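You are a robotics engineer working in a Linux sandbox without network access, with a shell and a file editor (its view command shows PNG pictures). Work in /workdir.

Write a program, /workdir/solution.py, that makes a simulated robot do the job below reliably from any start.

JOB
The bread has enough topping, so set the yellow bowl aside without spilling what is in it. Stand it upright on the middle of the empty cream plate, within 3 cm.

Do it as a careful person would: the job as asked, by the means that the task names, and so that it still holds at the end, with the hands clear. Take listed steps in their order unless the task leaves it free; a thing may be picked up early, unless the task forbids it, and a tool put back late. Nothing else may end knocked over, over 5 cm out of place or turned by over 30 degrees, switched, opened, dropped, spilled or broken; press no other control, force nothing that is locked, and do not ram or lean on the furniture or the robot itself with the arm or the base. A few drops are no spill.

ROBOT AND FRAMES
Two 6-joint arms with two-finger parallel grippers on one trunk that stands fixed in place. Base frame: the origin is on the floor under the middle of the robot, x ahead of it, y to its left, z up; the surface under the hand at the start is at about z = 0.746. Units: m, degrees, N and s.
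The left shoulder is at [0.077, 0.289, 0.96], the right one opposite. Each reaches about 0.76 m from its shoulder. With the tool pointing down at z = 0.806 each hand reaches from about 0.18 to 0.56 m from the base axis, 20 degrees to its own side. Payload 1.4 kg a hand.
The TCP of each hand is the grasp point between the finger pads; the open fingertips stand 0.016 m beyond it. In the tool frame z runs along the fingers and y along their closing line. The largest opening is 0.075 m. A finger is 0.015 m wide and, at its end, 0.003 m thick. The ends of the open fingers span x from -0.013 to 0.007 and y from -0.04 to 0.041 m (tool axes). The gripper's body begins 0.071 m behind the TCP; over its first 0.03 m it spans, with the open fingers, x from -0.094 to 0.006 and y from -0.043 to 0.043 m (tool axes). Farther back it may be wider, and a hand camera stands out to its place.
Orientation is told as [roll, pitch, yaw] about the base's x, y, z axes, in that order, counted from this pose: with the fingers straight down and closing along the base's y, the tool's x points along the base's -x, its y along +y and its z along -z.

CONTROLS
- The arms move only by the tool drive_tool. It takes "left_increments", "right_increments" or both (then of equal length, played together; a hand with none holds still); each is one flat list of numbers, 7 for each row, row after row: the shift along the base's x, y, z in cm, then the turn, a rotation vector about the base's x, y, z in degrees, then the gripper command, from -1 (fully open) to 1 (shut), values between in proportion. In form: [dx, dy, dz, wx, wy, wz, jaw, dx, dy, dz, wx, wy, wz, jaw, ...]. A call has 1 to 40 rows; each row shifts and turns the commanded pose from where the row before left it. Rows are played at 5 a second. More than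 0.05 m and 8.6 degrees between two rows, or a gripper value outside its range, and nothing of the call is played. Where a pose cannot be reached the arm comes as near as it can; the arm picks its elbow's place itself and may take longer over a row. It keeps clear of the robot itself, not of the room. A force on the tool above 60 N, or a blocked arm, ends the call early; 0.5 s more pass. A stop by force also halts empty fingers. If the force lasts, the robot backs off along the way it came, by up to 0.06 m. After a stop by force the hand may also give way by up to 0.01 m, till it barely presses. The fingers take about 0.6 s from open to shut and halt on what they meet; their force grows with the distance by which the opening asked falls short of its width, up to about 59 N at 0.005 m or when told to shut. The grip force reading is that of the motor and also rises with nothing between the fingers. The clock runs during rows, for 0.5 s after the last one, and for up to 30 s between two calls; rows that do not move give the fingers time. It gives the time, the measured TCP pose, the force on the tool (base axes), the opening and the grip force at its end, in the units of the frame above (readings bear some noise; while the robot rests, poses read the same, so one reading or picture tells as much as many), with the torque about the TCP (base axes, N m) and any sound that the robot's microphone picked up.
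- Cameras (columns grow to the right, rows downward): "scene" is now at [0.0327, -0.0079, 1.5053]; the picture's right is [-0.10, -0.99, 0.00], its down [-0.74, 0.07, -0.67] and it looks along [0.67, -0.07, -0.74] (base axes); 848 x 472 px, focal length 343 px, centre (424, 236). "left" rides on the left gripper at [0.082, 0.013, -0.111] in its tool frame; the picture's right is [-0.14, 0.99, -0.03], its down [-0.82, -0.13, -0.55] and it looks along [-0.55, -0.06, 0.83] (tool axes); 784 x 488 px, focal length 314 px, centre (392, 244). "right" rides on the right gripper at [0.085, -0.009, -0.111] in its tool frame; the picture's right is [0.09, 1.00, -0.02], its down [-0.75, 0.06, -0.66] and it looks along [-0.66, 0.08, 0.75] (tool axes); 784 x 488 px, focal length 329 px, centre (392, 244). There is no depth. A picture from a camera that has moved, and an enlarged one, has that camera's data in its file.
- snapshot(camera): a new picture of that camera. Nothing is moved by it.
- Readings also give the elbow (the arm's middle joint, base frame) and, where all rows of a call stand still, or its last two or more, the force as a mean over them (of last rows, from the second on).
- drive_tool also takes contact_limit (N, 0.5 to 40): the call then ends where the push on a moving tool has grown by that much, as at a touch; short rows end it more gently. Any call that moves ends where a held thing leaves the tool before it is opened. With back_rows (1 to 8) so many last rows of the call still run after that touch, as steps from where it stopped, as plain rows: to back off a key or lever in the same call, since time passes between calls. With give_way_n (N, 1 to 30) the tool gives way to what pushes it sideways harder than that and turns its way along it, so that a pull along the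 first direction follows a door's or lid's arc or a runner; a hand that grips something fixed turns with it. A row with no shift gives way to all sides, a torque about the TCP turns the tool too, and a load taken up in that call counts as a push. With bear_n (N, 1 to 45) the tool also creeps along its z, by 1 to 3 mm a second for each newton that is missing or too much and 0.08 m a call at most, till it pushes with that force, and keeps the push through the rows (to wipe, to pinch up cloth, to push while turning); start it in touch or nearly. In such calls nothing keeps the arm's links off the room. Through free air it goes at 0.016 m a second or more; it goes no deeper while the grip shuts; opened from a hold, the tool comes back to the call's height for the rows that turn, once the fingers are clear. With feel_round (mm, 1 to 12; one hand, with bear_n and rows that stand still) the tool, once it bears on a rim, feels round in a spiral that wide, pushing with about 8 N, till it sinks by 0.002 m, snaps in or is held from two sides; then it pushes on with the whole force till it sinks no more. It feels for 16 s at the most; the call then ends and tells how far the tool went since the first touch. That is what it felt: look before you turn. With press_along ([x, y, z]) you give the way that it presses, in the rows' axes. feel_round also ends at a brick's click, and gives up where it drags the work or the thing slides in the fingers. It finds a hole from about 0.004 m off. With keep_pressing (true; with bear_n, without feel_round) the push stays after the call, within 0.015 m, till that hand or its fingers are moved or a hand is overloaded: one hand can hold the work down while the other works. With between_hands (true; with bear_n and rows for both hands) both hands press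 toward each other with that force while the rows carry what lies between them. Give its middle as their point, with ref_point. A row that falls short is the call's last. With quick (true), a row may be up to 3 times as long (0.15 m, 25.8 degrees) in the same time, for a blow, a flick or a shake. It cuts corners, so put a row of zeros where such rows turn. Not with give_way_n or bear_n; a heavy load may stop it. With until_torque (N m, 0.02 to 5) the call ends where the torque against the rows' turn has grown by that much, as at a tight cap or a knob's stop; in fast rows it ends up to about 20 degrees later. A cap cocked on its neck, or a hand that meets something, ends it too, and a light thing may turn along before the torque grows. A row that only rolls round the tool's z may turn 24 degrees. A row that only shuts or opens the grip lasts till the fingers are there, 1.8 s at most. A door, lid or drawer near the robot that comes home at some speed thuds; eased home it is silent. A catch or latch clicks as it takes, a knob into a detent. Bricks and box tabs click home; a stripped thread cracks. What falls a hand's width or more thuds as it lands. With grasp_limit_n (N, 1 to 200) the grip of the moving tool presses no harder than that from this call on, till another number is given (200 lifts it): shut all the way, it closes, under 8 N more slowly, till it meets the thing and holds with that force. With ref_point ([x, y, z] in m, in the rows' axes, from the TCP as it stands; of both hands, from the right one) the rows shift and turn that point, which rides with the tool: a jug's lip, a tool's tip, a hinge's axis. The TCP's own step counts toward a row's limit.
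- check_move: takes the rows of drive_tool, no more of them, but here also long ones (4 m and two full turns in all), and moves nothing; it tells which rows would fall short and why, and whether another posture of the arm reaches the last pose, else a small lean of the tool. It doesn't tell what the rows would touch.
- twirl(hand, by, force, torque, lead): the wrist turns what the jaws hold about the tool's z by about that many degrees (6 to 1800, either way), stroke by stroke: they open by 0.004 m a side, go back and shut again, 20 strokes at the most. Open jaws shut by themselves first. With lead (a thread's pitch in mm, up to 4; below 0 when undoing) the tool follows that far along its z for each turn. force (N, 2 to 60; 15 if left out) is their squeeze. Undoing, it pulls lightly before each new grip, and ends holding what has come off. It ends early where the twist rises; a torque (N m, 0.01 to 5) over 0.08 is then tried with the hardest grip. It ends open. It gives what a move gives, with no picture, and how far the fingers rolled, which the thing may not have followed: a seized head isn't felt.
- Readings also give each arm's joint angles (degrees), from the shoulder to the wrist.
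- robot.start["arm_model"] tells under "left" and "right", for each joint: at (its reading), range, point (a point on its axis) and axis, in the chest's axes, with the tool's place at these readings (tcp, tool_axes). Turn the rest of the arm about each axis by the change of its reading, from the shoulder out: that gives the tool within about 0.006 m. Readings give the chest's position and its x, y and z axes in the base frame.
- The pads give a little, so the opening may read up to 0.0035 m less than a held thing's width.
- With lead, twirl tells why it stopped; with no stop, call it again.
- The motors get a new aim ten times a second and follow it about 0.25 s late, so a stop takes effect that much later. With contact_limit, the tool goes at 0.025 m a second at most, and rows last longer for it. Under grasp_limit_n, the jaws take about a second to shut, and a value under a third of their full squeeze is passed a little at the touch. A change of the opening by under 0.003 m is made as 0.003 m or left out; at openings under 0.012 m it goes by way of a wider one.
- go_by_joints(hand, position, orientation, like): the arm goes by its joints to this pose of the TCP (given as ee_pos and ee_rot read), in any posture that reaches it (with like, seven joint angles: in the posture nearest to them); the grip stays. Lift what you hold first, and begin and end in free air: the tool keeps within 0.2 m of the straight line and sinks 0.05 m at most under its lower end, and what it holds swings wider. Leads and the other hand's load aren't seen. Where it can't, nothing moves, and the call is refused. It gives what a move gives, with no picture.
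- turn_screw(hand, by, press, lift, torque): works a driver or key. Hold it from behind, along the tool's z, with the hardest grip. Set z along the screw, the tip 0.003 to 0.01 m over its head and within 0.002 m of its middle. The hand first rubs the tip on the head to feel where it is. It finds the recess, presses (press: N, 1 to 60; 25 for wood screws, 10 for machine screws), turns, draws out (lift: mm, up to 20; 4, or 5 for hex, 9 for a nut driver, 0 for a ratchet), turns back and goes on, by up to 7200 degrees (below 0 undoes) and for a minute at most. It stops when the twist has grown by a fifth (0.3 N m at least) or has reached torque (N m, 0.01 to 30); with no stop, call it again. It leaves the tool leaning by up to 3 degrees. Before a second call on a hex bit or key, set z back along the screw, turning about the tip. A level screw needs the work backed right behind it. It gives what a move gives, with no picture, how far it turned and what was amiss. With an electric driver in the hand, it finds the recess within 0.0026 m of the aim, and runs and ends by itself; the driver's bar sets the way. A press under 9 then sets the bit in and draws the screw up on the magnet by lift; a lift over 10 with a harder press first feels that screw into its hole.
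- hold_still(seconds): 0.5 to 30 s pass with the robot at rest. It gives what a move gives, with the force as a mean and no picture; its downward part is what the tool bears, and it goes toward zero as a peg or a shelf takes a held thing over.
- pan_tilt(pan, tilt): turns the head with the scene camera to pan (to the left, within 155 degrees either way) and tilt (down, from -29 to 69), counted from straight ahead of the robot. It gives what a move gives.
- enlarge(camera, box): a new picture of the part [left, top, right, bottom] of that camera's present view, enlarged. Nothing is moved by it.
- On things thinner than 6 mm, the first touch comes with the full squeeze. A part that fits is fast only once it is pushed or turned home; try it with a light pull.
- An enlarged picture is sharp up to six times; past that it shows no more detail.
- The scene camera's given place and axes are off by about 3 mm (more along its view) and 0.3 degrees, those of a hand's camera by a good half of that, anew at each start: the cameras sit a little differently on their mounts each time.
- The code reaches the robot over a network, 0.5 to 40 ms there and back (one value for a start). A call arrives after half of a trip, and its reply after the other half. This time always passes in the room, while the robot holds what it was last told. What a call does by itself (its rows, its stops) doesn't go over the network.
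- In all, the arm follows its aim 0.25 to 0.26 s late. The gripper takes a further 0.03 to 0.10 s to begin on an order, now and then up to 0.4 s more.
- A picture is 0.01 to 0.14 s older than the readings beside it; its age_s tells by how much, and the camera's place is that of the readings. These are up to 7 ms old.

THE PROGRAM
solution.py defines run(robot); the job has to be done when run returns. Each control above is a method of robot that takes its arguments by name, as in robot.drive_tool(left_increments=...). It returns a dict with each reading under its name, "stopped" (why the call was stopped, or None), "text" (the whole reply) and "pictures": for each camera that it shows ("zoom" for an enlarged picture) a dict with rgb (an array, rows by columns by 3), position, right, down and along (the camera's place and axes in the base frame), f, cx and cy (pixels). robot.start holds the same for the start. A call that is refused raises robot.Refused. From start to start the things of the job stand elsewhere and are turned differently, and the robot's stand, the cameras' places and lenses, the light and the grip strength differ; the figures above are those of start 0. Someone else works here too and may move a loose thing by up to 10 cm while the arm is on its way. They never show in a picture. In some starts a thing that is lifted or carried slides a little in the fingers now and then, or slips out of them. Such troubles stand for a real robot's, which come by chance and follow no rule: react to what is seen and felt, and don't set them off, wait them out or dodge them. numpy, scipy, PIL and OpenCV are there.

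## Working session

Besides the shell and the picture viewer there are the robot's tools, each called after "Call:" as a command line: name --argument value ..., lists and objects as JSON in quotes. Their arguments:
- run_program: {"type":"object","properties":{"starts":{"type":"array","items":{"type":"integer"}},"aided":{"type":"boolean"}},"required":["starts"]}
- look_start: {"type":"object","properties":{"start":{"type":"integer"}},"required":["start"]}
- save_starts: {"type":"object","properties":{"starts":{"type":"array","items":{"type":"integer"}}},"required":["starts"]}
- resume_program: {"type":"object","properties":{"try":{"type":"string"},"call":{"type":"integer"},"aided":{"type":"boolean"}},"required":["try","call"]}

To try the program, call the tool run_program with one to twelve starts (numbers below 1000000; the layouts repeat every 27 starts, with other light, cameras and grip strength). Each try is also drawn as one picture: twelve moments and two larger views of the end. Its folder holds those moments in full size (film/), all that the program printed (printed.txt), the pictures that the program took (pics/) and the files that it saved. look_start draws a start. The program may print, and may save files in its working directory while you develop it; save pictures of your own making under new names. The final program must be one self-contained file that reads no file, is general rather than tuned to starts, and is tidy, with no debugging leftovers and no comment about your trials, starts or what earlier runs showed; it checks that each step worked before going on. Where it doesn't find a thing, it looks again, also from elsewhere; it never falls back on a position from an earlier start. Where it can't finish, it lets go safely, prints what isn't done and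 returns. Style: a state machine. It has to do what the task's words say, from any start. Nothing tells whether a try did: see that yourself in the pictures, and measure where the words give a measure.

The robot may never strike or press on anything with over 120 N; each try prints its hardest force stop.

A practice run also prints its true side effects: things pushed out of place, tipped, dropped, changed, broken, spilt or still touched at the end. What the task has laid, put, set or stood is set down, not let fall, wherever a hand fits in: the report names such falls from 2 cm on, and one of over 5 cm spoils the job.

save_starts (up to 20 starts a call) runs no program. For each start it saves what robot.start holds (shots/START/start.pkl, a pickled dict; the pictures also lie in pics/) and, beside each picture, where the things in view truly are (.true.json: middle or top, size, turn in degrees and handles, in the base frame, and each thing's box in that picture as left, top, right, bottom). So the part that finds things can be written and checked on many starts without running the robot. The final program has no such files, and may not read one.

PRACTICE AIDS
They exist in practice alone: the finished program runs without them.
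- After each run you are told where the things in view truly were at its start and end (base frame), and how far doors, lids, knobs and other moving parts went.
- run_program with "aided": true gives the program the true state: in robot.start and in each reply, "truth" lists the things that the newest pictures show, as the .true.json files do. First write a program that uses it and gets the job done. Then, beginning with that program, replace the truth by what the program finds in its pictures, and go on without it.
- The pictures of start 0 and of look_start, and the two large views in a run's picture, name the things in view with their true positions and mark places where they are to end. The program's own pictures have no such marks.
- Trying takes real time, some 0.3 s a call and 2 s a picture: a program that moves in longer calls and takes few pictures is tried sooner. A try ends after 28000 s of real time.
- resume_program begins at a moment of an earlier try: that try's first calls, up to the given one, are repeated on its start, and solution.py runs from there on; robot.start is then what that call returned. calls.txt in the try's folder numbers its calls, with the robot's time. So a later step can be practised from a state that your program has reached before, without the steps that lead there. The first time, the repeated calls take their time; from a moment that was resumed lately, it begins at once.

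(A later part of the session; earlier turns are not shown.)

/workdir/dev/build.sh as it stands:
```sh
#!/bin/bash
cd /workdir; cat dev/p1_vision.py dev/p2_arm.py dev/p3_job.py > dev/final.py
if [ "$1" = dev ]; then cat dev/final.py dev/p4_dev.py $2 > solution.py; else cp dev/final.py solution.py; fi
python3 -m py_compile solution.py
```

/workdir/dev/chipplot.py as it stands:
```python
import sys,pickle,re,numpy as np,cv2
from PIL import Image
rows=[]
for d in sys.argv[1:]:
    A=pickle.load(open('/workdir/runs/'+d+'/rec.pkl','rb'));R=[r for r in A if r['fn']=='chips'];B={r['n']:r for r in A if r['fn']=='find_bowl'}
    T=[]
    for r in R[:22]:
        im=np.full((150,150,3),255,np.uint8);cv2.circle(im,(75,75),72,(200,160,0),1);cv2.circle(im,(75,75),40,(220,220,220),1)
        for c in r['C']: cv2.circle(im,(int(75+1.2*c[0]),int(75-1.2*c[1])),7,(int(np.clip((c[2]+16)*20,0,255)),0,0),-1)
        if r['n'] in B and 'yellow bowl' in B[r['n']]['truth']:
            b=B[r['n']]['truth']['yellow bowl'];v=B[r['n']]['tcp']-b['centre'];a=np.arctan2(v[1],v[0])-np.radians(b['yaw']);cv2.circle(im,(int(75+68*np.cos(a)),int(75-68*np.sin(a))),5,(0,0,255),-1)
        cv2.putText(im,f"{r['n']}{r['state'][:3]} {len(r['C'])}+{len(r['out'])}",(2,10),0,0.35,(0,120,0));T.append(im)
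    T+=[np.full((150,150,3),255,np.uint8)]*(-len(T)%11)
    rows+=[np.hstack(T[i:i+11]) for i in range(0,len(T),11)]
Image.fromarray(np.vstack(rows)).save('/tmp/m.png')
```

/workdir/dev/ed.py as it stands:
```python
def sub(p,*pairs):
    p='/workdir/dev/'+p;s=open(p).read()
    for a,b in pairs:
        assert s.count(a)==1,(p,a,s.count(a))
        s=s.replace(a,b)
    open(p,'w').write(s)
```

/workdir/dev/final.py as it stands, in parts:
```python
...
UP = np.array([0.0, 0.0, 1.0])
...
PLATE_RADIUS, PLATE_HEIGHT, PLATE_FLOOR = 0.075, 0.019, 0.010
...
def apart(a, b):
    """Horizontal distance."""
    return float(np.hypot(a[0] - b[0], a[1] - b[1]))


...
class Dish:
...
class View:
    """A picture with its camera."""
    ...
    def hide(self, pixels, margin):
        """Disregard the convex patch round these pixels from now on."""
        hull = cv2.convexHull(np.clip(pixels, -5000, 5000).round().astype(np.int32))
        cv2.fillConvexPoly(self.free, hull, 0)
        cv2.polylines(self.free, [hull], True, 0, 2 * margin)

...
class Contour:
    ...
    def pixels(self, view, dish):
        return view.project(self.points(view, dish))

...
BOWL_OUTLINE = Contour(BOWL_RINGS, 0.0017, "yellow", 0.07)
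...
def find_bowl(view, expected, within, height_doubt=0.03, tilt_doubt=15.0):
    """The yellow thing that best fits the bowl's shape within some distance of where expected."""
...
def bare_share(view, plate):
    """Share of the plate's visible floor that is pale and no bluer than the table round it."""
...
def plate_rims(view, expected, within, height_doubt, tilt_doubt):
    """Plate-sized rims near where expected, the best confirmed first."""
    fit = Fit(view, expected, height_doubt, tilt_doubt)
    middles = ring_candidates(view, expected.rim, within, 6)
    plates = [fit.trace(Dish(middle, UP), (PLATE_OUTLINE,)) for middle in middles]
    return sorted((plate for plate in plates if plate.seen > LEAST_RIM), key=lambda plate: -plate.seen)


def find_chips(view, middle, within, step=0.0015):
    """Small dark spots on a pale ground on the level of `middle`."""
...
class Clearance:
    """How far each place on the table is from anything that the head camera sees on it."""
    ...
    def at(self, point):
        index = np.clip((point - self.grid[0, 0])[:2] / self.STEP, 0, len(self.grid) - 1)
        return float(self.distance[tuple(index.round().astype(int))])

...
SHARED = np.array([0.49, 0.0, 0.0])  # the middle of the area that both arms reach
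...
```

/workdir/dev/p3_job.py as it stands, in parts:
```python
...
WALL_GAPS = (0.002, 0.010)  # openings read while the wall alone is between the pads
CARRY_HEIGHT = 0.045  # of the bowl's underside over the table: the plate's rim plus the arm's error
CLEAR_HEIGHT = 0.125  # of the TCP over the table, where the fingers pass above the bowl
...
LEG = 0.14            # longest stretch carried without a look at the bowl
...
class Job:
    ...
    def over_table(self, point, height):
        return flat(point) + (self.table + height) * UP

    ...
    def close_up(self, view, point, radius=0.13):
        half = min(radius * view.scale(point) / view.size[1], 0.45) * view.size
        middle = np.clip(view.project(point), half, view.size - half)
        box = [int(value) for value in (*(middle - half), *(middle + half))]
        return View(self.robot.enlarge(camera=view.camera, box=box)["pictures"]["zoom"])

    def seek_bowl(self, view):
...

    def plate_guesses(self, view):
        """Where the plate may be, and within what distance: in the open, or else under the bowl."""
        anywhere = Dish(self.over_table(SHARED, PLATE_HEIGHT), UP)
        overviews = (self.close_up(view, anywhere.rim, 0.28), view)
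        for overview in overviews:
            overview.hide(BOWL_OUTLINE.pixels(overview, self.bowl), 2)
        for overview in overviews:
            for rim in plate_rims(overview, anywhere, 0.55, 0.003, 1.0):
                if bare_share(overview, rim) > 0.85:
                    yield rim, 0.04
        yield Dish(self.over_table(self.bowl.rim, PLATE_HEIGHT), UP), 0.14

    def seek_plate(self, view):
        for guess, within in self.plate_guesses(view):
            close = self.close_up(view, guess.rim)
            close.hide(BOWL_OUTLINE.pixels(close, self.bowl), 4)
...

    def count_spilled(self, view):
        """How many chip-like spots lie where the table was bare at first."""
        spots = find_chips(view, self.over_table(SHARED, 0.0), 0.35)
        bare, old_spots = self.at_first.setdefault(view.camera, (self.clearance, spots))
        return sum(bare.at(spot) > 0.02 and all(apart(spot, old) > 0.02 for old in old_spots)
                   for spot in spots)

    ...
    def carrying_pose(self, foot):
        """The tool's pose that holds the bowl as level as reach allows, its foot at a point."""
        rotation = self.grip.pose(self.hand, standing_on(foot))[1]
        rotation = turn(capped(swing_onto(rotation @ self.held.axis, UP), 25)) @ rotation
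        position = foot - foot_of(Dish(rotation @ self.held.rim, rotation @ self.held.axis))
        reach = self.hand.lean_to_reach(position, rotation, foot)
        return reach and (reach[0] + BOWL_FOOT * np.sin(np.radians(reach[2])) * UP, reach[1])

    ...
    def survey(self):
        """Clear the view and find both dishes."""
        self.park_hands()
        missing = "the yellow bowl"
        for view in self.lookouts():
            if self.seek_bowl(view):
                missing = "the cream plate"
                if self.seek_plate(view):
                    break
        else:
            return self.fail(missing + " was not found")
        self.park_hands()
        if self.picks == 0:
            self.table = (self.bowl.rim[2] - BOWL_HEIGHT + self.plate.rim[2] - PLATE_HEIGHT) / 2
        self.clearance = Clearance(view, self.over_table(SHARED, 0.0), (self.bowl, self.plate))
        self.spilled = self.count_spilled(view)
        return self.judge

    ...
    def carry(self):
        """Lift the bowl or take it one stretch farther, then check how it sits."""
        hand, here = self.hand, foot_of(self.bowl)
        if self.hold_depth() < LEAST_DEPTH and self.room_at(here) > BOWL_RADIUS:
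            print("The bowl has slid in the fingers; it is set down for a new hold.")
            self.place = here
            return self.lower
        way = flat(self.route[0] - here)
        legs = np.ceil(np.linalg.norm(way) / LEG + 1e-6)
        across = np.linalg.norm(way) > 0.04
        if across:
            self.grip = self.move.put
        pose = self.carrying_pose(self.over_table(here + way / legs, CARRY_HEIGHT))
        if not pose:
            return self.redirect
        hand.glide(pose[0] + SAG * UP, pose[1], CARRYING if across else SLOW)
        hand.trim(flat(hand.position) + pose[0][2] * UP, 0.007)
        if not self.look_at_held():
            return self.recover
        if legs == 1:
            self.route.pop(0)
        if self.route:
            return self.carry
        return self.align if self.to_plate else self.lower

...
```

View /tmp/m.png

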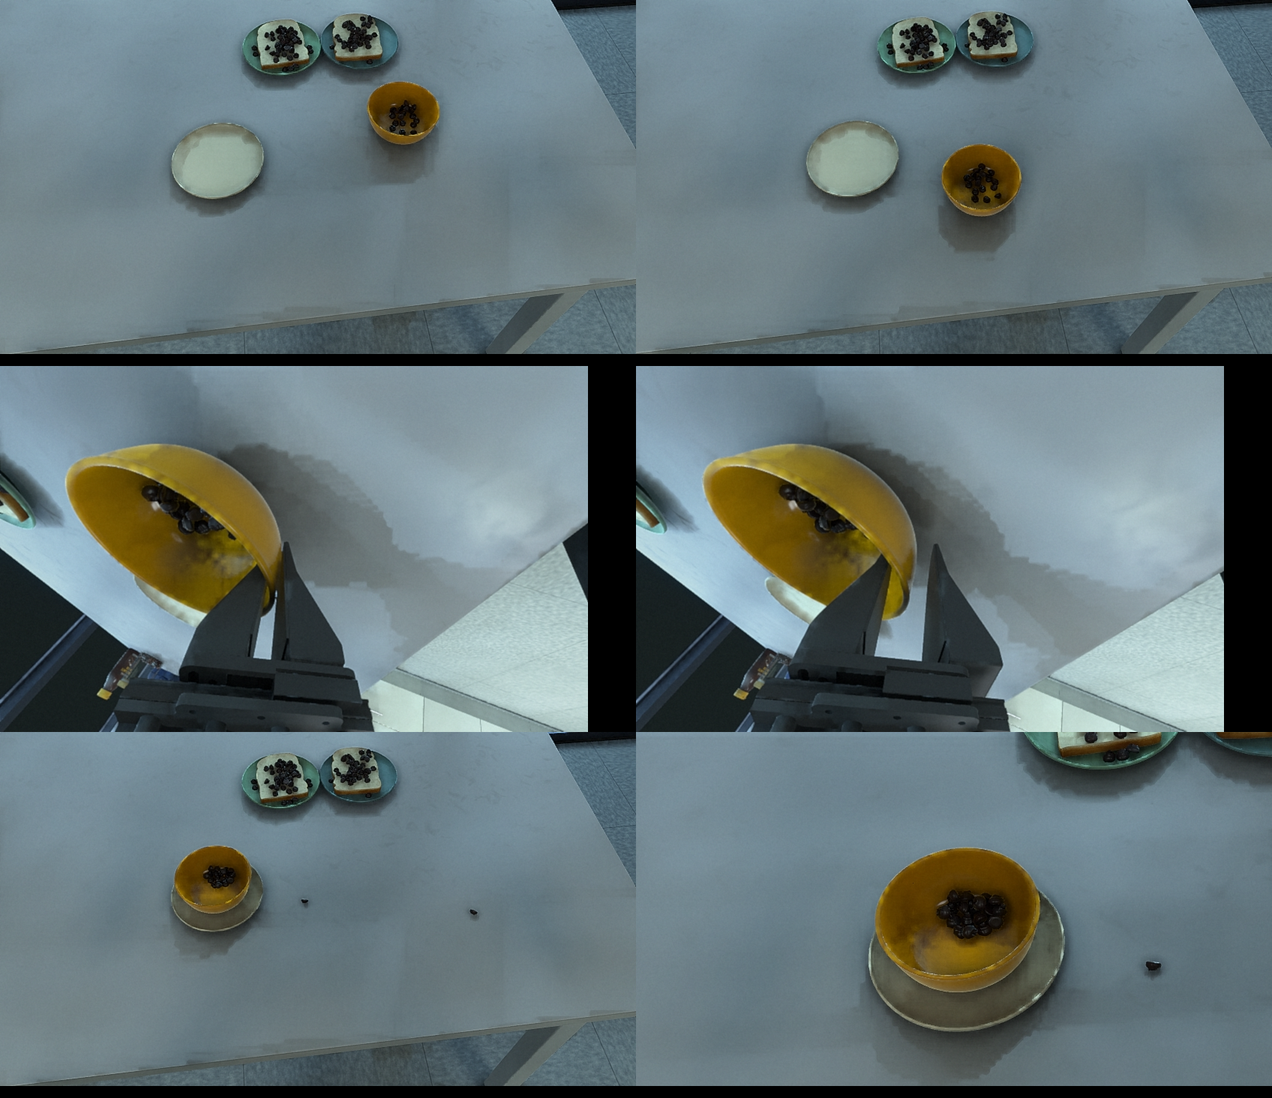

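```bash
cd /workdir && python3 -c "
from PIL import Image
P='runs/038_start46/pics/'
L=['068_left','072_left','075_left','077_left']
M=Image.new('RGB',(784*2,488*2))
for i,n in enumerate(L): M.paste(Image.open(P+n+'.png'),(784*(i%2),488*(i//2)))
M.resize((1254,781),Image.LANCZOS).save('/tmp/m2.png')"; sed -n '/#55 /,/#66 /p' runs/038_start46/log.txt | cut -c1-140; python3 dev/chipplot.py 038_start46
```

```text
  #55 74.2 l n7 p [420, -36, 792] lag [1, 3, 4] F [-1, 2, 2] gap 0.031 0.1 q [84, 30, 84, -56] 
  #56 75.1 l n2 p [419, -38, 788] lag [0, 4, 3] F [-2, 2, 1] gap 0.031 0.0 q [84, 30, 84, -55] 
  #57 snapshot left |  bowl [476, -42, 775] t0 y59.0 | plate [535, 166, 759] t0 y-39.0
      chips same 13/14
      find_bowl [472, -51, 806] t0.3 s0.84/0.89
   SKEW [ 1.3  1.3 -0.1] table 0.7552
PINCH
  #58 76.3 l n1 p [420, -41, 789] lag [1, 2, 4] F [0, 2, 0] gap 0.0211 0.0 q [84, 30, 84, -55] 
  #59 77.2 l n1 p [421, -41, 789] lag [2, 1, 4] F [1, 0, 1] gap 0.0131 0.1 q [84, 29, 84, -55] 
  #60 78.7 l n4 p [420, -41, 789] lag [2, 2, 4] F [-1, 1, 3] gap 0.0057 29.3 q [84, 30, 84, -55] 
  #61 snapshot left |  bowl [477, -45, 775] t1 y56.0 | plate [535, 166, 759] t0 y-39.0
      chips same 7/14
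      find_bowl [474, -54, 806] t0.8 s0.77/0.80
   HELD [-5, 57, -5] [-0.27  0.2  -0.94] depth 16.9
CARRY
  #62 81.4 l n8 p [416, -37, 827] lag [-5, 3, -13] F [2, -2, -2] gap 0.0049 29.3 q [81, 38, 83, -56]  heard: thud
  #63 snapshot left |  bowl [470, -47, 807] t4 y51.0 | plate [535, 166, 759] t0 y-39.0
      chips same 0/14
      find_bowl [468, -54, 840] t4.8 s0.78/0.79
   HELD [-7, 56, -2] [-0.29  0.24 -0.93] depth 17.0
CARRY
  #64 83.8 l n9 p [444, 78, 830] lag [-3, 1, -9] F [3, -3, -1] gap 0.0049 29.4 q [100, 30, 77, -72] 
  #65 snapshot left |  bowl [496, 62, 814] t2 y48.0 | plate [535, 166, 759] t0 y-39.0
      chips same 14/14
      find_bowl [495, 59, 845] t1.8 s0.78/0.79
   HELD [-7, 56, -1] [-0.29  0.24 -0.93] depth 16.7
CARRY
  #66 86.0 l n8 p [473, 174, 832] lag [-4, 0, -7] F [1, -1, -2] gap 0.0049 29.1 q [104, 29, 77, -73] 
```

View /tmp/m2.png

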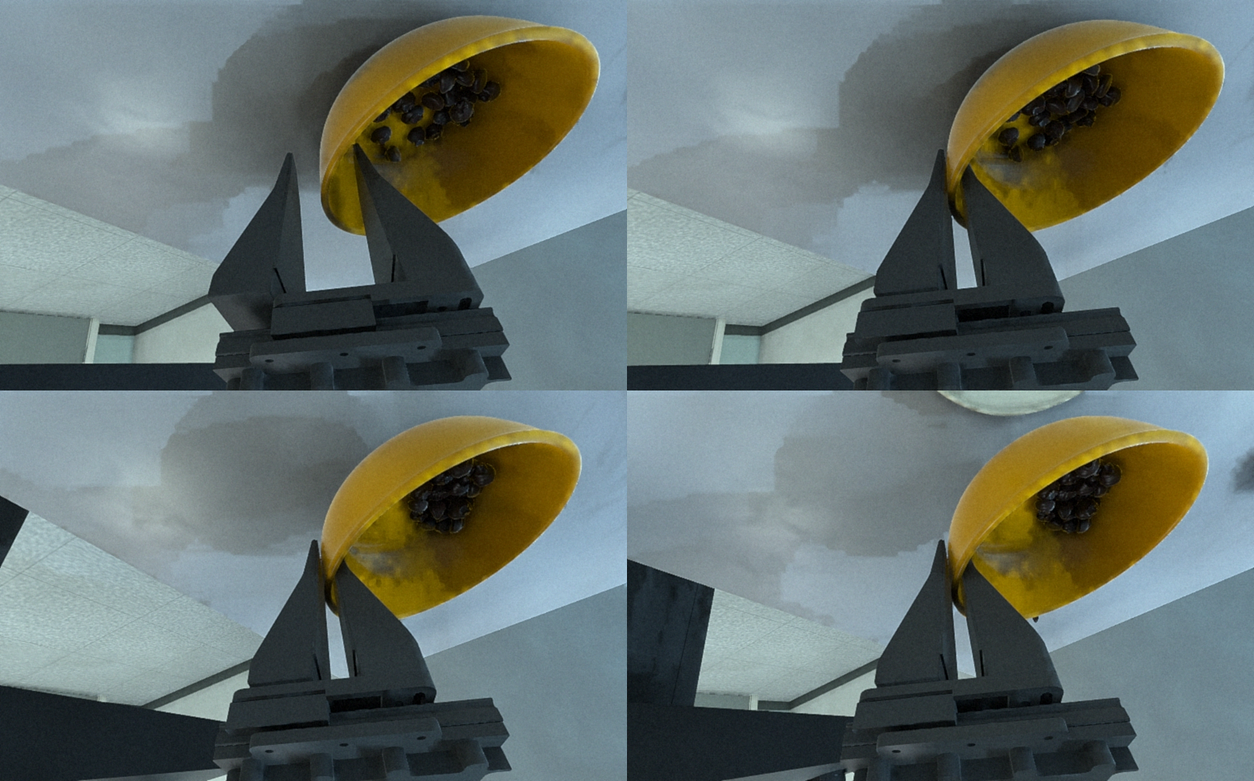

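View /tmp/m.png

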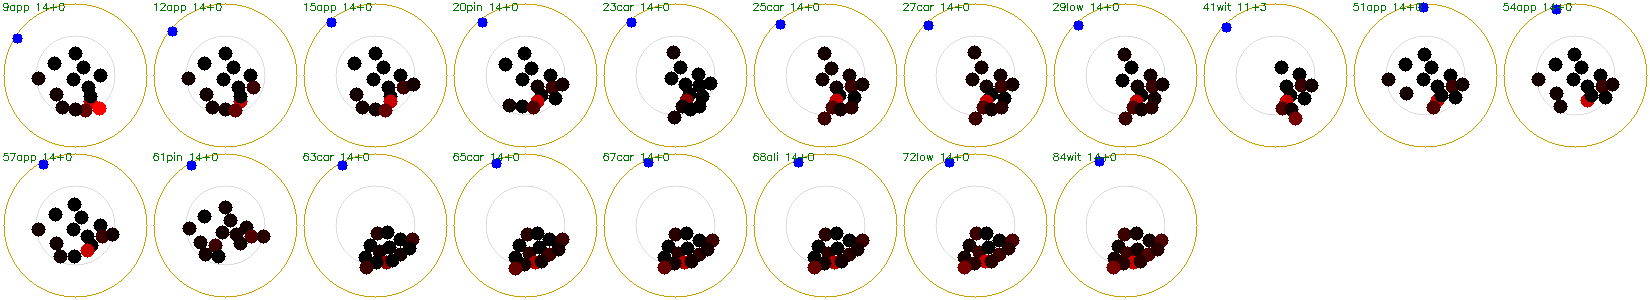

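```bash
cd /workdir && cat > dev/evalchips2.py <<'E'
import sys,json,glob,re;sys.path.insert(0,'/workdir/dev')
from final import *
from PIL import Image
from multiprocessing import Pool
def load(f):
    j=json.load(open(f[:-4]+'.json'));j['rgb']=np.array(Image.open(f).convert('RGB'));return j
def one(d):
    cv2.setNumThreads(1);out=[];first=None
    for f in sorted(glob.glob(d+'/pics/*_scene.png'))[1:]:
        n=int(f.split('/')[-1][:3]);z=f'{d}/pics/{n+2:03d}_zoom.png'
        if not glob.glob(z): continue
        v=View(load(f));m=View(load(z));b=find_bowl(v,Dish(np.array([0.49,0,0.8]),UP),0.6,0.003,3.0)
        for x in (v,m): x.hide(BOWL_OUTLINE.pixels(x,b),2)
        S=find_chips(m,np.array([0.49,0,0.75]),0.35)
        if first is None:
            p=[r for r in plate_rims(m,Dish(np.array([0.49,0,0.769]),UP),0.55,0.003,1.0) if bare_share(m,r)>0.85][0]
            first=Clearance(v,np.array([0.49,0,0.75]),(b,p)),S
        out.append([(round(s[0]*1000),round(s[1]*1000)) for s in S if first[0].at(s)>0.02 and all(apart(s,o)>0.02 for o in first[1])])
    return d.split('/')[-1],out
D=[d for pat in sys.argv[1:] for d in sorted(glob.glob('/workdir/runs/'+pat))]
print(len(D))
for r in Pool(4).map(one,D):
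    if any(r[1]): print(*r)
E
python3 dev/evalchips2.py '03[4-8]*'; grep -l thud runs/0[23]*/log.txt
```

```text
31
035_start112 [[], [(557, 133)], []]
036_start19 [[], [(480, 129), (517, 94)], []]
038_start46 [[], [], [(501, -251), (523, 25)]]
runs/028_start60/log.txt
runs/038_start46/log.txt
```

```bash
cd /workdir && cat > /tmp/e.py <<'E'
import sys;sys.path.insert(0,'/workdir/dev')
from ed import sub
sub('p3_job.py',
("CARRY_HEIGHT = 0.045  # of the bowl's underside over the table: the plate's rim plus the arm's error",
 "CARRY_HEIGHT = 0.035  # of the bowl's underside over the table, and near the plate over its floor"),
('''        pose = self.carrying_pose(self.over_table(here + way / legs, CARRY_HEIGHT))
''','''        stop = here + way / legs
        near_plate = apart(stop, self.plate.rim) < LEG + 0.02
        pose = self.carrying_pose(self.over_table(stop, CARRY_HEIGHT + near_plate * PLATE_FLOOR))
'''),
('''    def plate_guesses(self, view):
        """Where the plate may be, and within what distance: in the open, or else under the bowl."""
        anywhere = Dish(self.over_table(SHARED, PLATE_HEIGHT), UP)
        overviews = (self.close_up(view, anywhere.rim, 0.28), view)
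        for overview in overviews:
            overview.hide(BOWL_OUTLINE.pixels(overview, self.bowl), 2)
        for overview in overviews:
            for rim in plate_rims(overview, anywhere, 0.55, 0.003, 1.0):
                if bare_share(overview, rim) > 0.85:
                    yield rim, 0.04
        yield Dish(self.over_table(self.bowl.rim, PLATE_HEIGHT), UP), 0.14

    def seek_plate(self, view):
        for guess, within in self.plate_guesses(view):
''','''    def plate_guesses(self, views):
        """Where the plate may be, and within what distance: in the open, or else under the bowl."""
        anywhere = Dish(self.over_table(SHARED, PLATE_HEIGHT), UP)
        for view in views:
            for rim in plate_rims(view, anywhere, 0.55, 0.003, 1.0):
                if bare_share(view, rim) > 0.85:
                    yield rim, 0.04
        yield Dish(self.over_table(self.bowl.rim, PLATE_HEIGHT), UP), 0.14

    def seek_plate(self, view, work_area):
        for picture in (work_area, view):
            picture.hide(BOWL_OUTLINE.pixels(picture, self.bowl), 2)
        for guess, within in self.plate_guesses((work_area, view)):
'''),
('''    def count_spilled(self, view):
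''','''    def count_spilled(self, view):
'''),
('''        return View(self.robot.enlarge(camera=view.camera, box=box)["pictures"]["zoom"])
''','''        return View(self.robot.enlarge(camera=view.camera, box=box)["pictures"]["zoom"], view.camera)
'''),
('''                if self.seek_plate(view):
''','''                work_area = self.close_up(view, self.over_table(SHARED, 0.0), 0.28)
                if self.seek_plate(view, work_area):
'''),
('''self.count_spilled(view)
''','''self.count_spilled(work_area)
'''))
E
python3 /tmp/e.py && dev/build.sh dev && sed -n '/def survey/,/def judge/p' dev/p3_job.py
```

```text
    def survey(self):
        """Clear the view and find both dishes."""
        self.park_hands()
        missing = "the yellow bowl"
        for view in self.lookouts():
            if self.seek_bowl(view):
                missing = "the cream plate"
                work_area = self.close_up(view, self.over_table(SHARED, 0.0), 0.28)
                if self.seek_plate(view, work_area):
                    break
        else:
            return self.fail(missing + " was not found")
        self.park_hands()
        if self.picks == 0:
            self.table = (self.bowl.rim[2] - BOWL_HEIGHT + self.plate.rim[2] - PLATE_HEIGHT) / 2
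        self.clearance = Clearance(view, self.over_table(SHARED, 0.0), (self.bowl, self.plate))
        self.spilled = self.count_spilled(work_area)
        return self.judge

    def judge(self):
```

Call:
run_program --starts '[20,43,45,46,73,113,115,120]' --aided true

```text
start 20: the program ran to its end; ended at 63 s after 51 calls; force stops 0; side effects: none; picture: runs/039_start20/film.png
truly, at the start (base frame, m): yellow bowl middle [0.593, -0.178, 0.783], turned 79.0 degrees; plate middle [0.528, 0.142, 0.768], turned 7.0 degrees
truly, at the end (base frame, m): yellow bowl middle [0.538, 0.131, 0.793], turned 112.0 degrees; plate middle [0.528, 0.142, 0.768], turned 7.0 degrees
The bowl stands 32.4 cm from the plate's middle.
The bowl stands 1.6 cm from the plate's middle.
Done: the bowl stands upright on the middle of the plate, and no spill is seen.

start 43: the program ran to its end; ended at 101 s after 90 calls; force stops 0; side effects: none; picture: runs/039_start43/film.png
truly, at the start (base frame, m): yellow bowl middle [0.503, -0.177, 0.773], turned 25.0 degrees; plate middle [0.569, 0.135, 0.758], turned 70.0 degrees; chocolate chip middle [0.495, -0.161, 0.757], turned -34.0 degrees; chocolate chip middle [0.506, -0.169, 0.757], turned 22.0 degrees; chocolate chip middle [0.477, -0.193, 0.758], turned 82.0 degrees; chocolate chip middle [0.523, -0.168, 0.758], turned -13.0 degrees; chocolate chip middle [0.504, -0.181, 0.757], turned -63.0 degrees; chocolate chip middle [0.517, -0.181, 0.757], turned 83.0 degrees; chocolate chip middle [0.528, -0.176, 0.76], turned -89.0 degrees; chocolate chip middle [0.535, -0.171, 0.758], turned 94.0 degrees; chocolate chip middle [0.496, -0.198, 0.758], turned 90.0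 degrees; chocolate chip middle [0.523, -0.187, 0.757], turned -15.0 degrees; chocolate chip middle [0.524, -0.191, 0.767], turned -179.0 degrees; chocolate chip middle [0.505, -0.206, 0.758], turned 65.0 degrees; chocolate chip middle [0.535, -0.184, 0.757], turned -54.0 degrees; chocolate chip middle [0.534, -0.193, 0.771], turned 90.0 degrees
truly, at the end (base frame, m): yellow bowl middle [0.576, 0.133, 0.783], turned 67.0 degrees; plate middle [0.569, 0.135, 0.758], turned 70.0 degrees
The bowl stands 31.8 cm from the plate's middle.
The bowl stands 26.0 cm from the plate's middle.
The bowl stands 1.0 cm from the plate's middle.
Done: the bowl stands upright on the middle of the plate, and no spill is seen.

start 45: the program ran to its end; ended at 123 s after 97 calls; force stops 0; side effects: none; picture: runs/039_start45/film.png
truly, at the start (base frame, m): yellow bowl middle [0.663, -0.098, 0.766], turned 93.0 degrees; plate middle [0.567, 0.139, 0.75], turned -114.0 degrees; chocolate chip middle [0.662, -0.077, 0.75], turned 55.0 degrees; chocolate chip middle [0.668, -0.129, 0.751], turned 149.0 degrees; chocolate chip middle [0.667, -0.099, 0.75], turned 4.0 degrees; chocolate chip middle [0.669, -0.066, 0.751], turned 162.0 degrees; chocolate chip middle [0.672, -0.075, 0.753], turned -21.0 degrees; chocolate chip middle [0.672, -0.087, 0.75], turned 151.0 degrees; chocolate chip middle [0.68, -0.112, 0.751], turned 158.0 degrees; chocolate chip middle [0.684, -0.084, 0.76], turned -111.0 degrees; chocolate chip middle [0.689, -0.076, 0.764], turned 158.0 degrees; chocolate chip middle [0.69, -0.108, 0.751], turned 133.0 degrees; chocolate chip middle [0.69, -0.073, 0.754], turned -86.0 degrees; chocolate chip middle [0.691, -0.096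, 0.751], turned -2.0 degrees; chocolate chip middle [0.7, -0.086, 0.758], turned 56.0 degrees
truly, at the end (base frame, m): yellow bowl middle [0.575, 0.134, 0.776], turned 13.0 degrees; plate middle [0.567, 0.139, 0.75], turned -114.0 degrees
The bowl stands 25.4 cm from the plate's middle.
The bowl stands 19.9 cm from the plate's middle.
The bowl stands 1.1 cm from the plate's middle.
Done: the bowl stands upright on the middle of the plate, and no spill is seen.

start 46: the program ran to its end; ended at 104 s after 90 calls; force stops 0; side effects: chip bowl was pushed out of place; picture: runs/039_start46/film.png
truly, at the start (base frame, m): yellow bowl middle [0.615, -0.142, 0.775], turned 35.0 degrees; plate middle [0.535, 0.166, 0.759], turned -39.0 degrees; chocolate chip middle [0.612, -0.164, 0.76], turned 100.0 degrees; chocolate chip middle [0.616, -0.146, 0.759], turned -54.0 degrees; chocolate chip middle [0.617, -0.133, 0.759], turned 31.0 degrees; chocolate chip middle [0.622, -0.17, 0.76], turned 74.0 degrees; chocolate chip middle [0.63, -0.144, 0.759], turned 93.0 degrees; chocolate chip middle [0.632, -0.165, 0.76], turned -61.0 degrees; chocolate chip middle [0.638, -0.153, 0.769], turned -169.0 degrees; chocolate chip middle [0.639, -0.161, 0.764], turned 106.0 degrees; chocolate chip middle [0.633, -0.13, 0.759], turned -4.0 degrees; chocolate chip middle [0.636, -0.149, 0.759], turned -5.0 degrees; chocolate chip middle [0.64, -0.137, 0.762], turned -80.0 degrees; chocolate chip middle [0.648, -0.153, 0.773], turned 99.0 degrees; chocolate chip middle [0.645, -0.167, 0.767], turned -2.0 degrees; chocolate chip middle [0.646, -0.13, 0.76], turned 103.0 degrees
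truly, at the end (base frame, m): yellow bowl middle [0.539, 0.167, 0.785], turned 50.0 degrees; plate middle [0.535, 0.166, 0.759], turned -39.0 degrees; chocolate chip middle [0.551, 0.196, 0.77], turned 11.0 degrees; chocolate chip middle [0.542, 0.185, 0.77], turned -27.0 degrees
The bowl stands 31.5 cm from the plate's middle.
The bowl stands 21.5 cm from the plate's middle.
The bowl stands 0.4 cm from the plate's middle.
Not fully done: the bowl is in place, but 2 chip(s) seem spilled.

start 73: the program ran to its end; ended at 101 s after 92 calls; force stops 0; side effects: none; picture: runs/039_start73/film.png
truly, at the start (base frame, m): yellow bowl middle [0.615, -0.142, 0.775], turned 35.0 degrees; plate middle [0.535, 0.166, 0.759], turned -39.0 degrees
truly, at the end (base frame, m): yellow bowl middle [0.539, 0.167, 0.785], turned 47.0 degrees; plate middle [0.535, 0.166, 0.759], turned -39.0 degrees; chocolate chip middle [0.525, 0.182, 0.77], turned 8.0 degrees; chocolate chip middle [0.521, 0.165, 0.77], turned 58.0 degrees; chocolate chip middle [0.548, 0.192, 0.77], turned 23.0 degrees; chocolate chip middle [0.538, 0.178, 0.77], turned 59.0 degrees
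The bowl stands 31.6 cm from the plate's middle.
The bowl stands 21.0 cm from the plate's middle.
The bowl stands 0.8 cm from the plate's middle.
Done: the bowl stands upright on the middle of the plate, and no spill is seen.

start 113: the program ran to its end; ended at 107 s after 90 calls; force stops 0; side effects: none; picture: runs/039_start113/film.png
truly, at the start (base frame, m): yellow bowl middle [0.516, -0.127, 0.777], turned 135.0 degrees; plate middle [0.529, 0.233, 0.762], turned 14.0 degrees; chocolate chip middle [0.521, -0.093, 0.775], turned -160.0 degrees; chocolate chip middle [0.519, -0.091, 0.765], turned -44.0 degrees; chocolate chip middle [0.499, -0.099, 0.762], turned -156.0 degrees; chocolate chip middle [0.507, -0.104, 0.765], turned 21.0 degrees; chocolate chip middle [0.522, -0.103, 0.771], turned -69.0 degrees; chocolate chip middle [0.535, -0.094, 0.769], turned 98.0 degrees; chocolate chip middle [0.515, -0.113, 0.762], turned -167.0 degrees; chocolate chip middle [0.521, -0.146, 0.762], turned 135.0 degrees; chocolate chip middle [0.536, -0.107, 0.762], turned 40.0 degrees; chocolate chip middle [0.52, -0.126, 0.762], turned 47.0 degrees; chocolate chip middle [0.54, -0.147, 0.763], turned -168.0 degrees
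truly, at the end (base frame, m): yellow bowl middle [0.534, 0.234, 0.788], turned 39.0 degrees; plate middle [0.529, 0.233, 0.762], turned 14.0 degrees; chocolate chip middle [0.521, 0.248, 0.772], turned -20.0 degrees; chocolate chip middle [0.514, 0.231, 0.772], turned 39.0 degrees; chocolate chip middle [0.533, 0.244, 0.772], turned 35.0 degrees; chocolate chip middle [0.542, 0.251, 0.772], turned -4.0 degrees; chocolate chip middle [0.513, 0.212, 0.773], turned 97.0 degrees; chocolate chip middle [0.534, 0.23, 0.772], turned -51.0 degrees; chocolate chip middle [0.543, 0.237, 0.772], turned 106.0 degrees; chocolate chip middle [0.524, 0.213, 0.773], turned 97.0 degrees; chocolate chip middle [0.553, 0.246, 0.772], turned -101.0 degrees; chocolate chip middle [0.562, 0.251, 0.773], turned 114.0 degrees; chocolate chip middle [0.55, 0.235, 0.772], turned 6.0 degrees; chocolate chip middle [0.551, 0.228, 0.781], turned -171.0 degrees; chocolate chip middle [0.533, 0.207, 0.772], turned 85.0 degrees; chocolate chip middle [0.549, 0.222, 0.772], turned 85.0 degrees
The bowl stands 36.0 cm from the plate's middle.
The bowl stands 29.9 cm from the plate's middle.
The bowl stands 0.7 cm from the plate's middle.
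Done: the bowl stands upright on the middle of the plate, and no spill is seen.

start 115: the program ran to its end; ended at 117 s after 96 calls; force stops 0; side effects: none; picture: runs/039_start115/film.png
truly, at the start (base frame, m): yellow bowl middle [0.524, -0.278, 0.773], turned -135.0 degrees; plate middle [0.638, 0.091, 0.758], turned 76.0 degrees; chocolate chip middle [0.537, -0.29, 0.758], turned 166.0 degrees; chocolate chip middle [0.512, -0.251, 0.758], turned -95.0 degrees; chocolate chip middle [0.523, -0.255, 0.758], turned -70.0 degrees
truly, at the end (base frame, m): yellow bowl middle [0.64, 0.09, 0.784], turned 72.0 degrees; plate middle [0.638, 0.091, 0.758], turned 76.0 degrees; pink bowl middle [0.608, 0.584, 0.773], turned -76.0 degrees
The bowl stands 38.5 cm from the plate's middle.
The bowl stands 27.0 cm from the plate's middle.
The bowl stands 0.5 cm from the plate's middle.
Done: the bowl stands upright on the middle of the plate, and no spill is seen.

start 120: the program ran to its end; ended at 102 s after 91 calls; force stops 0; side effects: none; picture: runs/039_start120/film.png
truly, at the start (base frame, m): yellow bowl middle [0.507, -0.279, 0.785], turned 9.0 degrees; plate middle [0.532, 0.157, 0.769], turned 163.0 degrees; chocolate chip middle [0.5, -0.307, 0.77], turned 48.0 degrees; chocolate chip middle [0.523, -0.315, 0.776], turned -28.0 degrees; chocolate chip middle [0.512, -0.307, 0.769], turned -87.0 degrees; chocolate chip middle [0.519, -0.307, 0.773], turned 80.0 degrees; chocolate chip middle [0.523, -0.299, 0.779], turned 165.0 degrees; chocolate chip middle [0.532, -0.303, 0.782], turned 73.0 degrees; chocolate chip middle [0.519, -0.287, 0.769], turned 67.0 degrees; chocolate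 chip middle [0.535, -0.295, 0.769], turned -71.0 degrees; chocolate chip middle [0.531, -0.286, 0.772], turned -106.0 degrees; chocolate chip middle [0.528, -0.276, 0.769], turned -30.0 degrees; chocolate chip middle [0.54, -0.282, 0.77], turned 77.0 degrees
truly, at the end (base frame, m): yellow bowl middle [0.54, 0.152, 0.795], turned 47.0 degrees; plate middle [0.543, 0.153, 0.769], turned 163.0 degrees; pink bowl middle [0.613, 0.575, 0.785], turned -65.0 degrees
The bowl stands 43.6 cm from the plate's middle.
The bowl stands 26.0 cm from the plate's middle.
The bowl stands 0.0 cm from the plate's middle.
Done: the bowl stands upright on the middle of the plate, and no spill is seen.
```

```bash
cd /workdir && dev/build.sh; python3 dev/brief.py '039*' | cut -c1-260; python3 dev/clear.py '039*' | grep clear
```

```text
039_start113
   r(1,75,15)>0F sk0.2,2.,0.4 PIN z778t1!4/14d18 z803t2d19 z804t3d19 LOW z787t2d18 td7:[7,3,12] WIT z777t0
   l(1,60,15)>15T sk-1.6,-0.8,0.3 PIN z778t2d17 z805t2d18 z811t2d17 z824t2d17 z824t2d18 ALI z824t2 LOW z806t1d17 td9:[4,-1,10] WIT z788t0
039_start115
   r(1,120,15)>0F sk0.9,0.5,-0.1 PIN z774t2!5/14d19 z799t2d20 z806t1d19 z806t3d19 LOW z787t2d18 td8:[7,6,13] WIT z773t0
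   l(1,90,22)>22T sk-0.4,-1.,-0. PIN z774t1d19 z799t3!0/13d19 z816t4d16 z827t2d16 ALI z827t2 LOW z803t1d15 td9:[2,-2,11] WIT z784t0
039_start120
   r(-1,30,15)>30F sk1.2,-0.5,-0.2 PIN z785t0d17 z811t6d19 z817t2d19 z819t1d19 LOW z796t0d18 td8:[4,2,13] WIT z785t0
   l(1,30,15)>15T sk-0.6,0.4,0.3 PIN z785t1d16 z813t4d17 z825t2d17 z827t2d17 ALI z827t2 LOW z810t0d17 td9:[8,-4,12] WIT z795t0
039_start20
   r(1,15,22)>22T sk3.3,-0.3,-1.4 PIN z783t1!2/13d17 z813t2d18 z821t1d17 z830t1d18 z822t1d18 ALI z822t1 LOW z799t1d17 td6:[4,1,11] WIT z793t0
039_start43
   r(-1,30,15)>30F sk-1.8,1.1,0.2 PIN z774t2d19 z800t4d20 z803t2d20 LOW z783t0d19 td7:[8,6,11] WIT z773t0
   l(1,15,15)>15T sk4.1,2.5,-0.6 PIN z773t0d17 z804t3d18 z812t2d18 z813t2d18 z824t1d18 ALI z824t1 LOW z799t1d18 td8:[4,-2,12] WIT z783t0
039_start45
   r(1,30,28)>0F sk2.4,0.3,-1.2 PIN z767t2!3/14d18 z794t2d19 z795t2d19 z797t2d19 LOW z780t1d18 td9:[6,5,12] WIT z766t0
   l(1,90,22)>22T sk-0.8,-4.,-0.5 PIN z767t2!6/14d18 z796t3d19 z816t5d19 z815t5d19 ALI z815t5 LOW z801t5!1/3d18 td11:[6,-2,12] WIT z776t0
039_start46
   r(-1,15,15)>30F sk2.1,0.1,-0.6 PIN z776t3d17 z803t2d17 z804t1d17 z806t2d17 LOW z789t1d17 td8:[2,2,12] WIT z775t0
   l(1,30,15)>15T sk1.3,1.3,-0.1 PIN z776t3d17 z801t3d18 z814t1!1/14d15 z813t3d14 ALI z813t3 LOW z799t1d14 td8:[3,-1,11] WIT z785t0
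039_start73
   r(-1,15,15)>30F sk2.,-0.2,-0.5 PIN z775t1!2/14d17 z804t2d18 z804t2d18 z804t2d18 LOW z788t1d17 td8:[4,3,12] WIT z775t0!7/14
   l(1,30,15)>15T sk1.3,1.5,-0. PIN z775t0d17 z805t4d19 z816t2d19 z819t1d19 ALI z819t1 LOW z800t1d18 td8:[4,-2,11] WIT z785t0
clear_prev [19.3 19.5 20.2 21.3 26.5 28.  28.6]
clear_end [17.8 18.2 21.5 25.6 28.4 32.5 33.3]
```

```bash
cd /workdir && cat dev/hook_force.py dev/sumforce.py | cut -c1-220 | head -50; for n in $(ls runs | cut -c1-3 | sort -u); do d=$(ls -d runs/${n}_* | head -1); echo -n "$n:$(ls -d runs/${n}_* | wc -l):$(grep -h -m1 '^SQUEEZE' $d/solution.py | cut -d'#' -f1 | tr -d ' ' | cut -d= -f2):$(grep -c 'def _hook' $d/solution.py) "; done
```

```text
def _hook(job,spy):
    A=(.028,.021,.015,.011);todo=[(200,A+(.007,.0035)),(12,A+(.007,.002)),(7,A+(.007,0)),(200,A+(.007,.0025)),(12,A+(.007,0))]*2
    wd=job.withdraw
    def plan():
        global SQUEEZE,CLOSING
        spy.state='plan'
        if not todo: return None
        SQUEEZE,CLOSING=todo.pop(0)
        job.hand=job.hands[1]
        if not job.picks:
            view=job.head_view(*job.head);job.heap=find_heap(job.close_up(view,job.bowl.rim),job.bowl);job.home=job.bowl.rim.copy()
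        job.picks=1
        def away(g): return -unit(flat(g.pose(job.hand,job.bowl)[0]-job.bowl.rim))@unit(job.heap)
        job.grip=max((Grip(-15,-50,f) for f in (1,-1)),key=away)
        job.place,job.to_plate=flat(job.home)-[0.03*(len(todo)%2),0,0]+job.table*UP,False
        _log('PLAN',job.grip,SQUEEZE,CLOSING[-1]*1000,np.degrees(np.arccos(-away(job.grip))))
        return job.approach
    job.plan=plan
    def withdraw():
        wd();job.bowl=find_bowl(job.hand.look(),job.bowl,0.1);job.bowl.axis=UP
        return plan
    job.withdraw=withdraw
import sys,re
for d in sys.argv[1:]:
    L=open(f'/workdir/runs/{d}/log.txt').read().split('\n');st='';last=''
    print('\n==',d,end='')
    for i,l in enumerate(L):
        if re.match(r'^[A-Z_]+$',l): st=l
        if l.startswith('PLAN Grip') or l.startswith('   PLAN'): print('\n'+l.split(')')[1][:8],end=': ')
        if ' gap ' in l: g=l.split(' gap ')[1].split();last=f'g{float(g[0])*1000:.1f} {float(g[1]):.0f}N'
        if 'heard' in l: print('HEARD',l.split()[0],end=' ')
        if 'snapshot' in l and '|' in l: tilt=l.split('|')[1].split()[-2]
        if 'chips same' in l and st!='APPROACH': print(st[0],l.split()[-1],tilt,end=' ')
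        if 'HELD' in l: print(last,'d'+l.split()[-1],end=' | ')
002:1::0 003:12::0 004:1::0 005:1::0 006:3::0 007:2::0 008:1::0 009:1::0 010:1::0 011:1::0 012:1::0 013:2::1 014:3:20:1 015:2:20:1 016:1:20:0 017:1:20:0 018:1:20:0 019:1:20:0 020:1:20:0 021:4:20:0 022:4:20:0 023:4:20:0 024:4:30:0 025:6:30:0 026:12:30:0 027:2:30:1 028:12:30:0 029:10:30:1 030:7:30:1 031:10:30:0 033:10:30:0 034:10:30:0 035:2:30:0 036:7:30:0 037:2:30:0 038:10:30:0 039:8:30:0 
```

```bash
cd /workdir && grep -n -B6 -A3 "same 1/14" runs/039_start46/log.txt | cut -c1-140; python3 dev/evalchips2.py '039*'; cat dev/mk_slide.sh dev/mk_cycles.sh | cut -c1-200 | head -30
```

```text
122-      chips same 14/14
123-      find_bowl [472, -54, 834] t3.4 s0.79/0.79
124-   HELD [-7, 56, -4] [-0.31  0.23 -0.92] depth 18.3
125-CARRY
126-  #62 82.0 l n9 p [446, 75, 830] lag [-4, 1, -8] F [7, -4, -1] gap 0.0042 28.2 q [99, 31, 76, -72]  heard: thud
127-  #63 snapshot left |  bowl [499, 62, 814] t1 y36.0 | plate [535, 166, 759] t0 y-39.0
128:      chips same 1/14
129-      find_bowl [498, 59, 845] t0.3 s0.79/0.81
130-   HELD [-5, 56, -3] [-0.29  0.2  -0.94] depth 15.1
131-CARRY
8
039_start113 [[], [(468, 250), (476, 208), (523, 168)], []]
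039_start46 [[], [], [(564, 24), (577, 32)]]
#!/bin/bash
cd /workdir; dev/build.sh; cat >> solution.py <<F
SQUEEZE=$1
def run(robot):
    h=Hand(robot,'right');h.opening=0.036
    def show(tag):
        T=robot.snapshot(camera='right')['truth'];b=[t for t in T if t['name']=='yellow bowl'][0];Rz=turn(b['yaw']*UP)
        C=np.array([[*((np.array(t['centre'])-b['centre'])@Rz*1000),t['yaw']-b['yaw']] for t in T if 'chip' in t['name'] and apart(t['centre'],b['centre'])<0.058]).reshape(-1,4)
        D=C[:,None]-show.c[None];same=((np.linalg.norm(D[...,:3],axis=2)<3.5)&(np.abs((D[...,3]+180)%360-180)<12)).any(1);show.c=C
        r=robot.hold_still(seconds=0.5)
        print(tag,((b['centre']-h.position)@h.rotation*1000).round(),'t',b['tilt'],'y',b['yaw'],f'same {same.sum()}/{len(C)} gap',h.gap,r['right_grip_force'],'N')
    show.c=np.zeros((0,4))
    if $3: h.glide(h.aim-$3*h.rotation[:,2]*-0.001)
    show('open')
    for o in (.028,.021,.015,.011,.007): h.set_opening(o,1)
    h.set_opening($2);show('shut')
    h.glide(h.aim+0.047*UP);show('up')
    h.glide(h.aim+[0.03,0,0]);show('moved')
F
#!/bin/bash
cd /workdir; dev/build.sh; cat dev/exp_cycles.py >> solution.py; cat >> solution.py; python3 -m py_compile solution.py
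```

```bash
cd /workdir && echo "SQUEEZE=15" > /tmp/h.py && dev/build.sh dev /tmp/h.py; for n in 016 017 018 019 020; do d=$(ls -d runs/${n}_*); echo $d $(grep '^SQUEEZE' $d/solution.py | tail -1); cat $d/printed.txt | cut -c1-110; done
```

```text
runs/016_start33 SQUEEZE=5
open [ 6. 53. 26.] t 0 y 142.0 same 0/14 gap 0.036 0.2 N
shut [ 1. 54. 26.] t 1 y 137.0 same 12/14 gap 0.0046 8.5 N
Traceback (most recent call last):
  File "solution.py", line 839, in run
    h.glide(h.aim+0.047*UP);show('up')
    ~~~~~~~^^^^^^^^^^^^^^^^
  File "solution.py", line 449, in glide
    self.play(steps + [np.zeros(6)] * rest)
    ~~~~~~~~~^^^^^^^^^^^^^^^^^^^^^^^^^^^^^^
  File "solution.py", line 432, in play
    raise Interrupted(reply["stopped"])
<run_path>.Interrupted: stopped in row 7 (right hand): the held thing left the tool; the commanded pose is now
runs/017_start33 SQUEEZE=20
open [ 4. 55. 18.] t 0 y 142.0 same 0/14 gap 0.036 0.1 N
shut [-0. 53. 18.] t 1 y 136.0 same 7/14 gap 0.0056 19.9 N
up [-1. 51. 22.] t 5 y 133.0 same 14/14 gap 0.0053 18.8 N
moved [-2. 51. 22.] t 4 y 133.0 same 14/14 gap 0.0053 18.4 N
runs/018_start33 SQUEEZE=20
open [ 6. 53. 26.] t 0 y 142.0 same 0/14 gap 0.036 0.1 N
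shut [ 2. 53. 25.] t 2 y 138.0 same 12/14 gap 0.0042 21.3 N
up [ 2. 53. 25.] t 3 y 138.0 same 14/14 gap 0.0043 21.4 N
moved [ 1. 52. 25.] t 3 y 138.0 same 14/14 gap 0.0043 21.2 N
runs/019_start33 SQUEEZE=200
open [ 4. 55. 18.] t 0 y 142.0 same 0/14 gap 0.036 0.1 N
shut [-1. 52. 20.] t 0 y 134.0 same 10/14 gap 0.005 53.2 N
up [-2. 52. 23.] t 4 y 133.0 same 13/14 gap 0.0048 53.1 N
moved [-3. 50. 22.] t 3 y 133.0 same 14/14 gap 0.0048 53.1 N
runs/020_start33 SQUEEZE=12
open [ 4. 55. 18.] t 0 y 142.0 same 0/14 gap 0.036 0.1 N
shut [-1. 52. 18.] t 1 y 137.0 same 7/14 gap 0.0059 12.3 N
up [-2. 51. 22.] t 5 y 134.0 same 12/14 gap 0.0056 10.1 N
moved [-3. 49. 21.] t 4 y 134.0 same 14/14 gap 0.0056 10.4 N
```

Call:
run_program --starts '[46,60,62]' --aided true

```text
start 46: the program ran to its end; ended at 106 s after 91 calls; force stops 0; side effects: none; picture: runs/040_start46/film.png
truly, at the start (base frame, m): yellow bowl middle [0.615, -0.142, 0.775], turned 35.0 degrees; plate middle [0.535, 0.166, 0.759], turned -39.0 degrees; chocolate chip middle [0.612, -0.164, 0.76], turned 100.0 degrees; chocolate chip middle [0.616, -0.146, 0.759], turned -54.0 degrees; chocolate chip middle [0.617, -0.133, 0.759], turned 31.0 degrees; chocolate chip middle [0.622, -0.17, 0.76], turned 74.0 degrees; chocolate chip middle [0.63, -0.144, 0.759], turned 93.0 degrees; chocolate chip middle [0.632, -0.165, 0.76], turned -61.0 degrees; chocolate chip middle [0.638, -0.153, 0.769], turned -169.0 degrees; chocolate chip middle [0.639, -0.161, 0.764], turned 106.0 degrees; chocolate chip middle [0.633, -0.13, 0.759], turned -4.0 degrees; chocolate chip middle [0.636, -0.149, 0.759], turned -5.0 degrees; chocolate chip middle [0.64, -0.137, 0.762], turned -80.0 degrees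; chocolate chip middle [0.648, -0.153, 0.773], turned 99.0 degrees; chocolate chip middle [0.645, -0.167, 0.767], turned -2.0 degrees; chocolate chip middle [0.646, -0.13, 0.76], turned 103.0 degrees
truly, at the end (base frame, m): yellow bowl middle [0.535, 0.169, 0.785], turned 49.0 degrees; plate middle [0.535, 0.166, 0.759], turned -39.0 degrees; chocolate chip middle [0.524, 0.181, 0.77], turned -8.0 degrees; chocolate chip middle [0.519, 0.163, 0.77], turned 61.0 degrees; chocolate chip middle [0.537, 0.18, 0.77], turned 41.0 degrees
The bowl stands 31.5 cm from the plate's middle.
The bowl stands 21.4 cm from the plate's middle.
The bowl stands 0.3 cm from the plate's middle.
Done: the bowl stands upright on the middle of the plate, and no spill is seen.

start 60: the program ran to its end; ended at 67 s after 52 calls; force stops 0; side effects: none; picture: runs/040_start60/film.png
truly, at the start (base frame, m): yellow bowl middle [0.535, -0.277, 0.772], turned 151.0 degrees; plate middle [0.599, 0.022, 0.757], turned -177.0 degrees; chocolate chip middle [0.526, -0.292, 0.757], turned 92.0 degrees; chocolate chip middle [0.545, -0.293, 0.756], turned 151.0 degrees
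truly, at the end (base frame, m): yellow bowl middle [0.601, 0.015, 0.782], turned 90.0 degrees; plate middle [0.599, 0.022, 0.757], turned -177.0 degrees
The bowl stands 30.5 cm from the plate's middle.
The bowl stands 1.0 cm from the plate's middle.
Done: the bowl stands upright on the middle of the plate, and no spill is seen.

start 62: the program ran to its end; ended at 55 s after 50 calls; force stops 0; side effects: none; picture: runs/040_start62/film.png
truly, at the start (base frame, m): yellow bowl middle [0.557, -0.059, 0.777], turned 45.0 degrees; plate middle [0.561, 0.158, 0.761], turned 154.0 degrees; chocolate chip middle [0.572, -0.044, 0.761], turned 6.0 degrees; chocolate chip middle [0.537, -0.083, 0.762], turned 101.0 degrees; chocolate chip middle [0.571, -0.059, 0.761], turned 103.0 degrees
truly, at the end (base frame, m): yellow bowl middle [0.569, 0.153, 0.787], turned 59.0 degrees; plate middle [0.561, 0.158, 0.761], turned 154.0 degrees; pink bowl middle [0.562, 0.672, 0.777], turned -65.0 degrees
The bowl stands 21.7 cm from the plate's middle.
The bowl stands 1.2 cm from the plate's middle.
Done: the bowl stands upright on the middle of the plate, and no spill is seen.
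```

```bash
cd /workdir && dev/build.sh; python3 dev/brief.py '040*' | cut -c1-260; grep -c thud runs/040*/log.txt
```

```text
040_start46
   r(-1,30,15)>30F sk1.9,-0.6,-0.4 PIN z776t2!4/14d18 z798t5d20 z804t1d19 z807t1d19 LOW z789t0d18 td8:[3,1,11] WIT z775t0
   l(1,45,15)>15T sk1.,1.5,0. PIN z775t1d17 z798t4d18 z814t2d18 z815t2d18 ALI z815t2 LOW z800t1d18 td8:[1,-2,10] WIT z785t0
040_start60
   r(1,105,22)>22T sk-1.2,-0.3,0.4 PIN z773t1!3/12d20 z797t4d21 z801t2d21 z820t1d20 z821t1d21 ALI z821t1 LOW z796t1!8/14d20 td7:[3,1,12] WIT z782t0
040_start62
   l(1,15,15)>15T sk2.6,2.7,-0.1 PIN z777t2!8/14d23 z798t5d24 z813t2d25 z814t1d24 ALI z814t1 LOW z801t0d24 td8:[4,-3,12] WIT z787t0
runs/040_start46/log.txt:0
runs/040_start60/log.txt:0
runs/040_start62/log.txt:0
```

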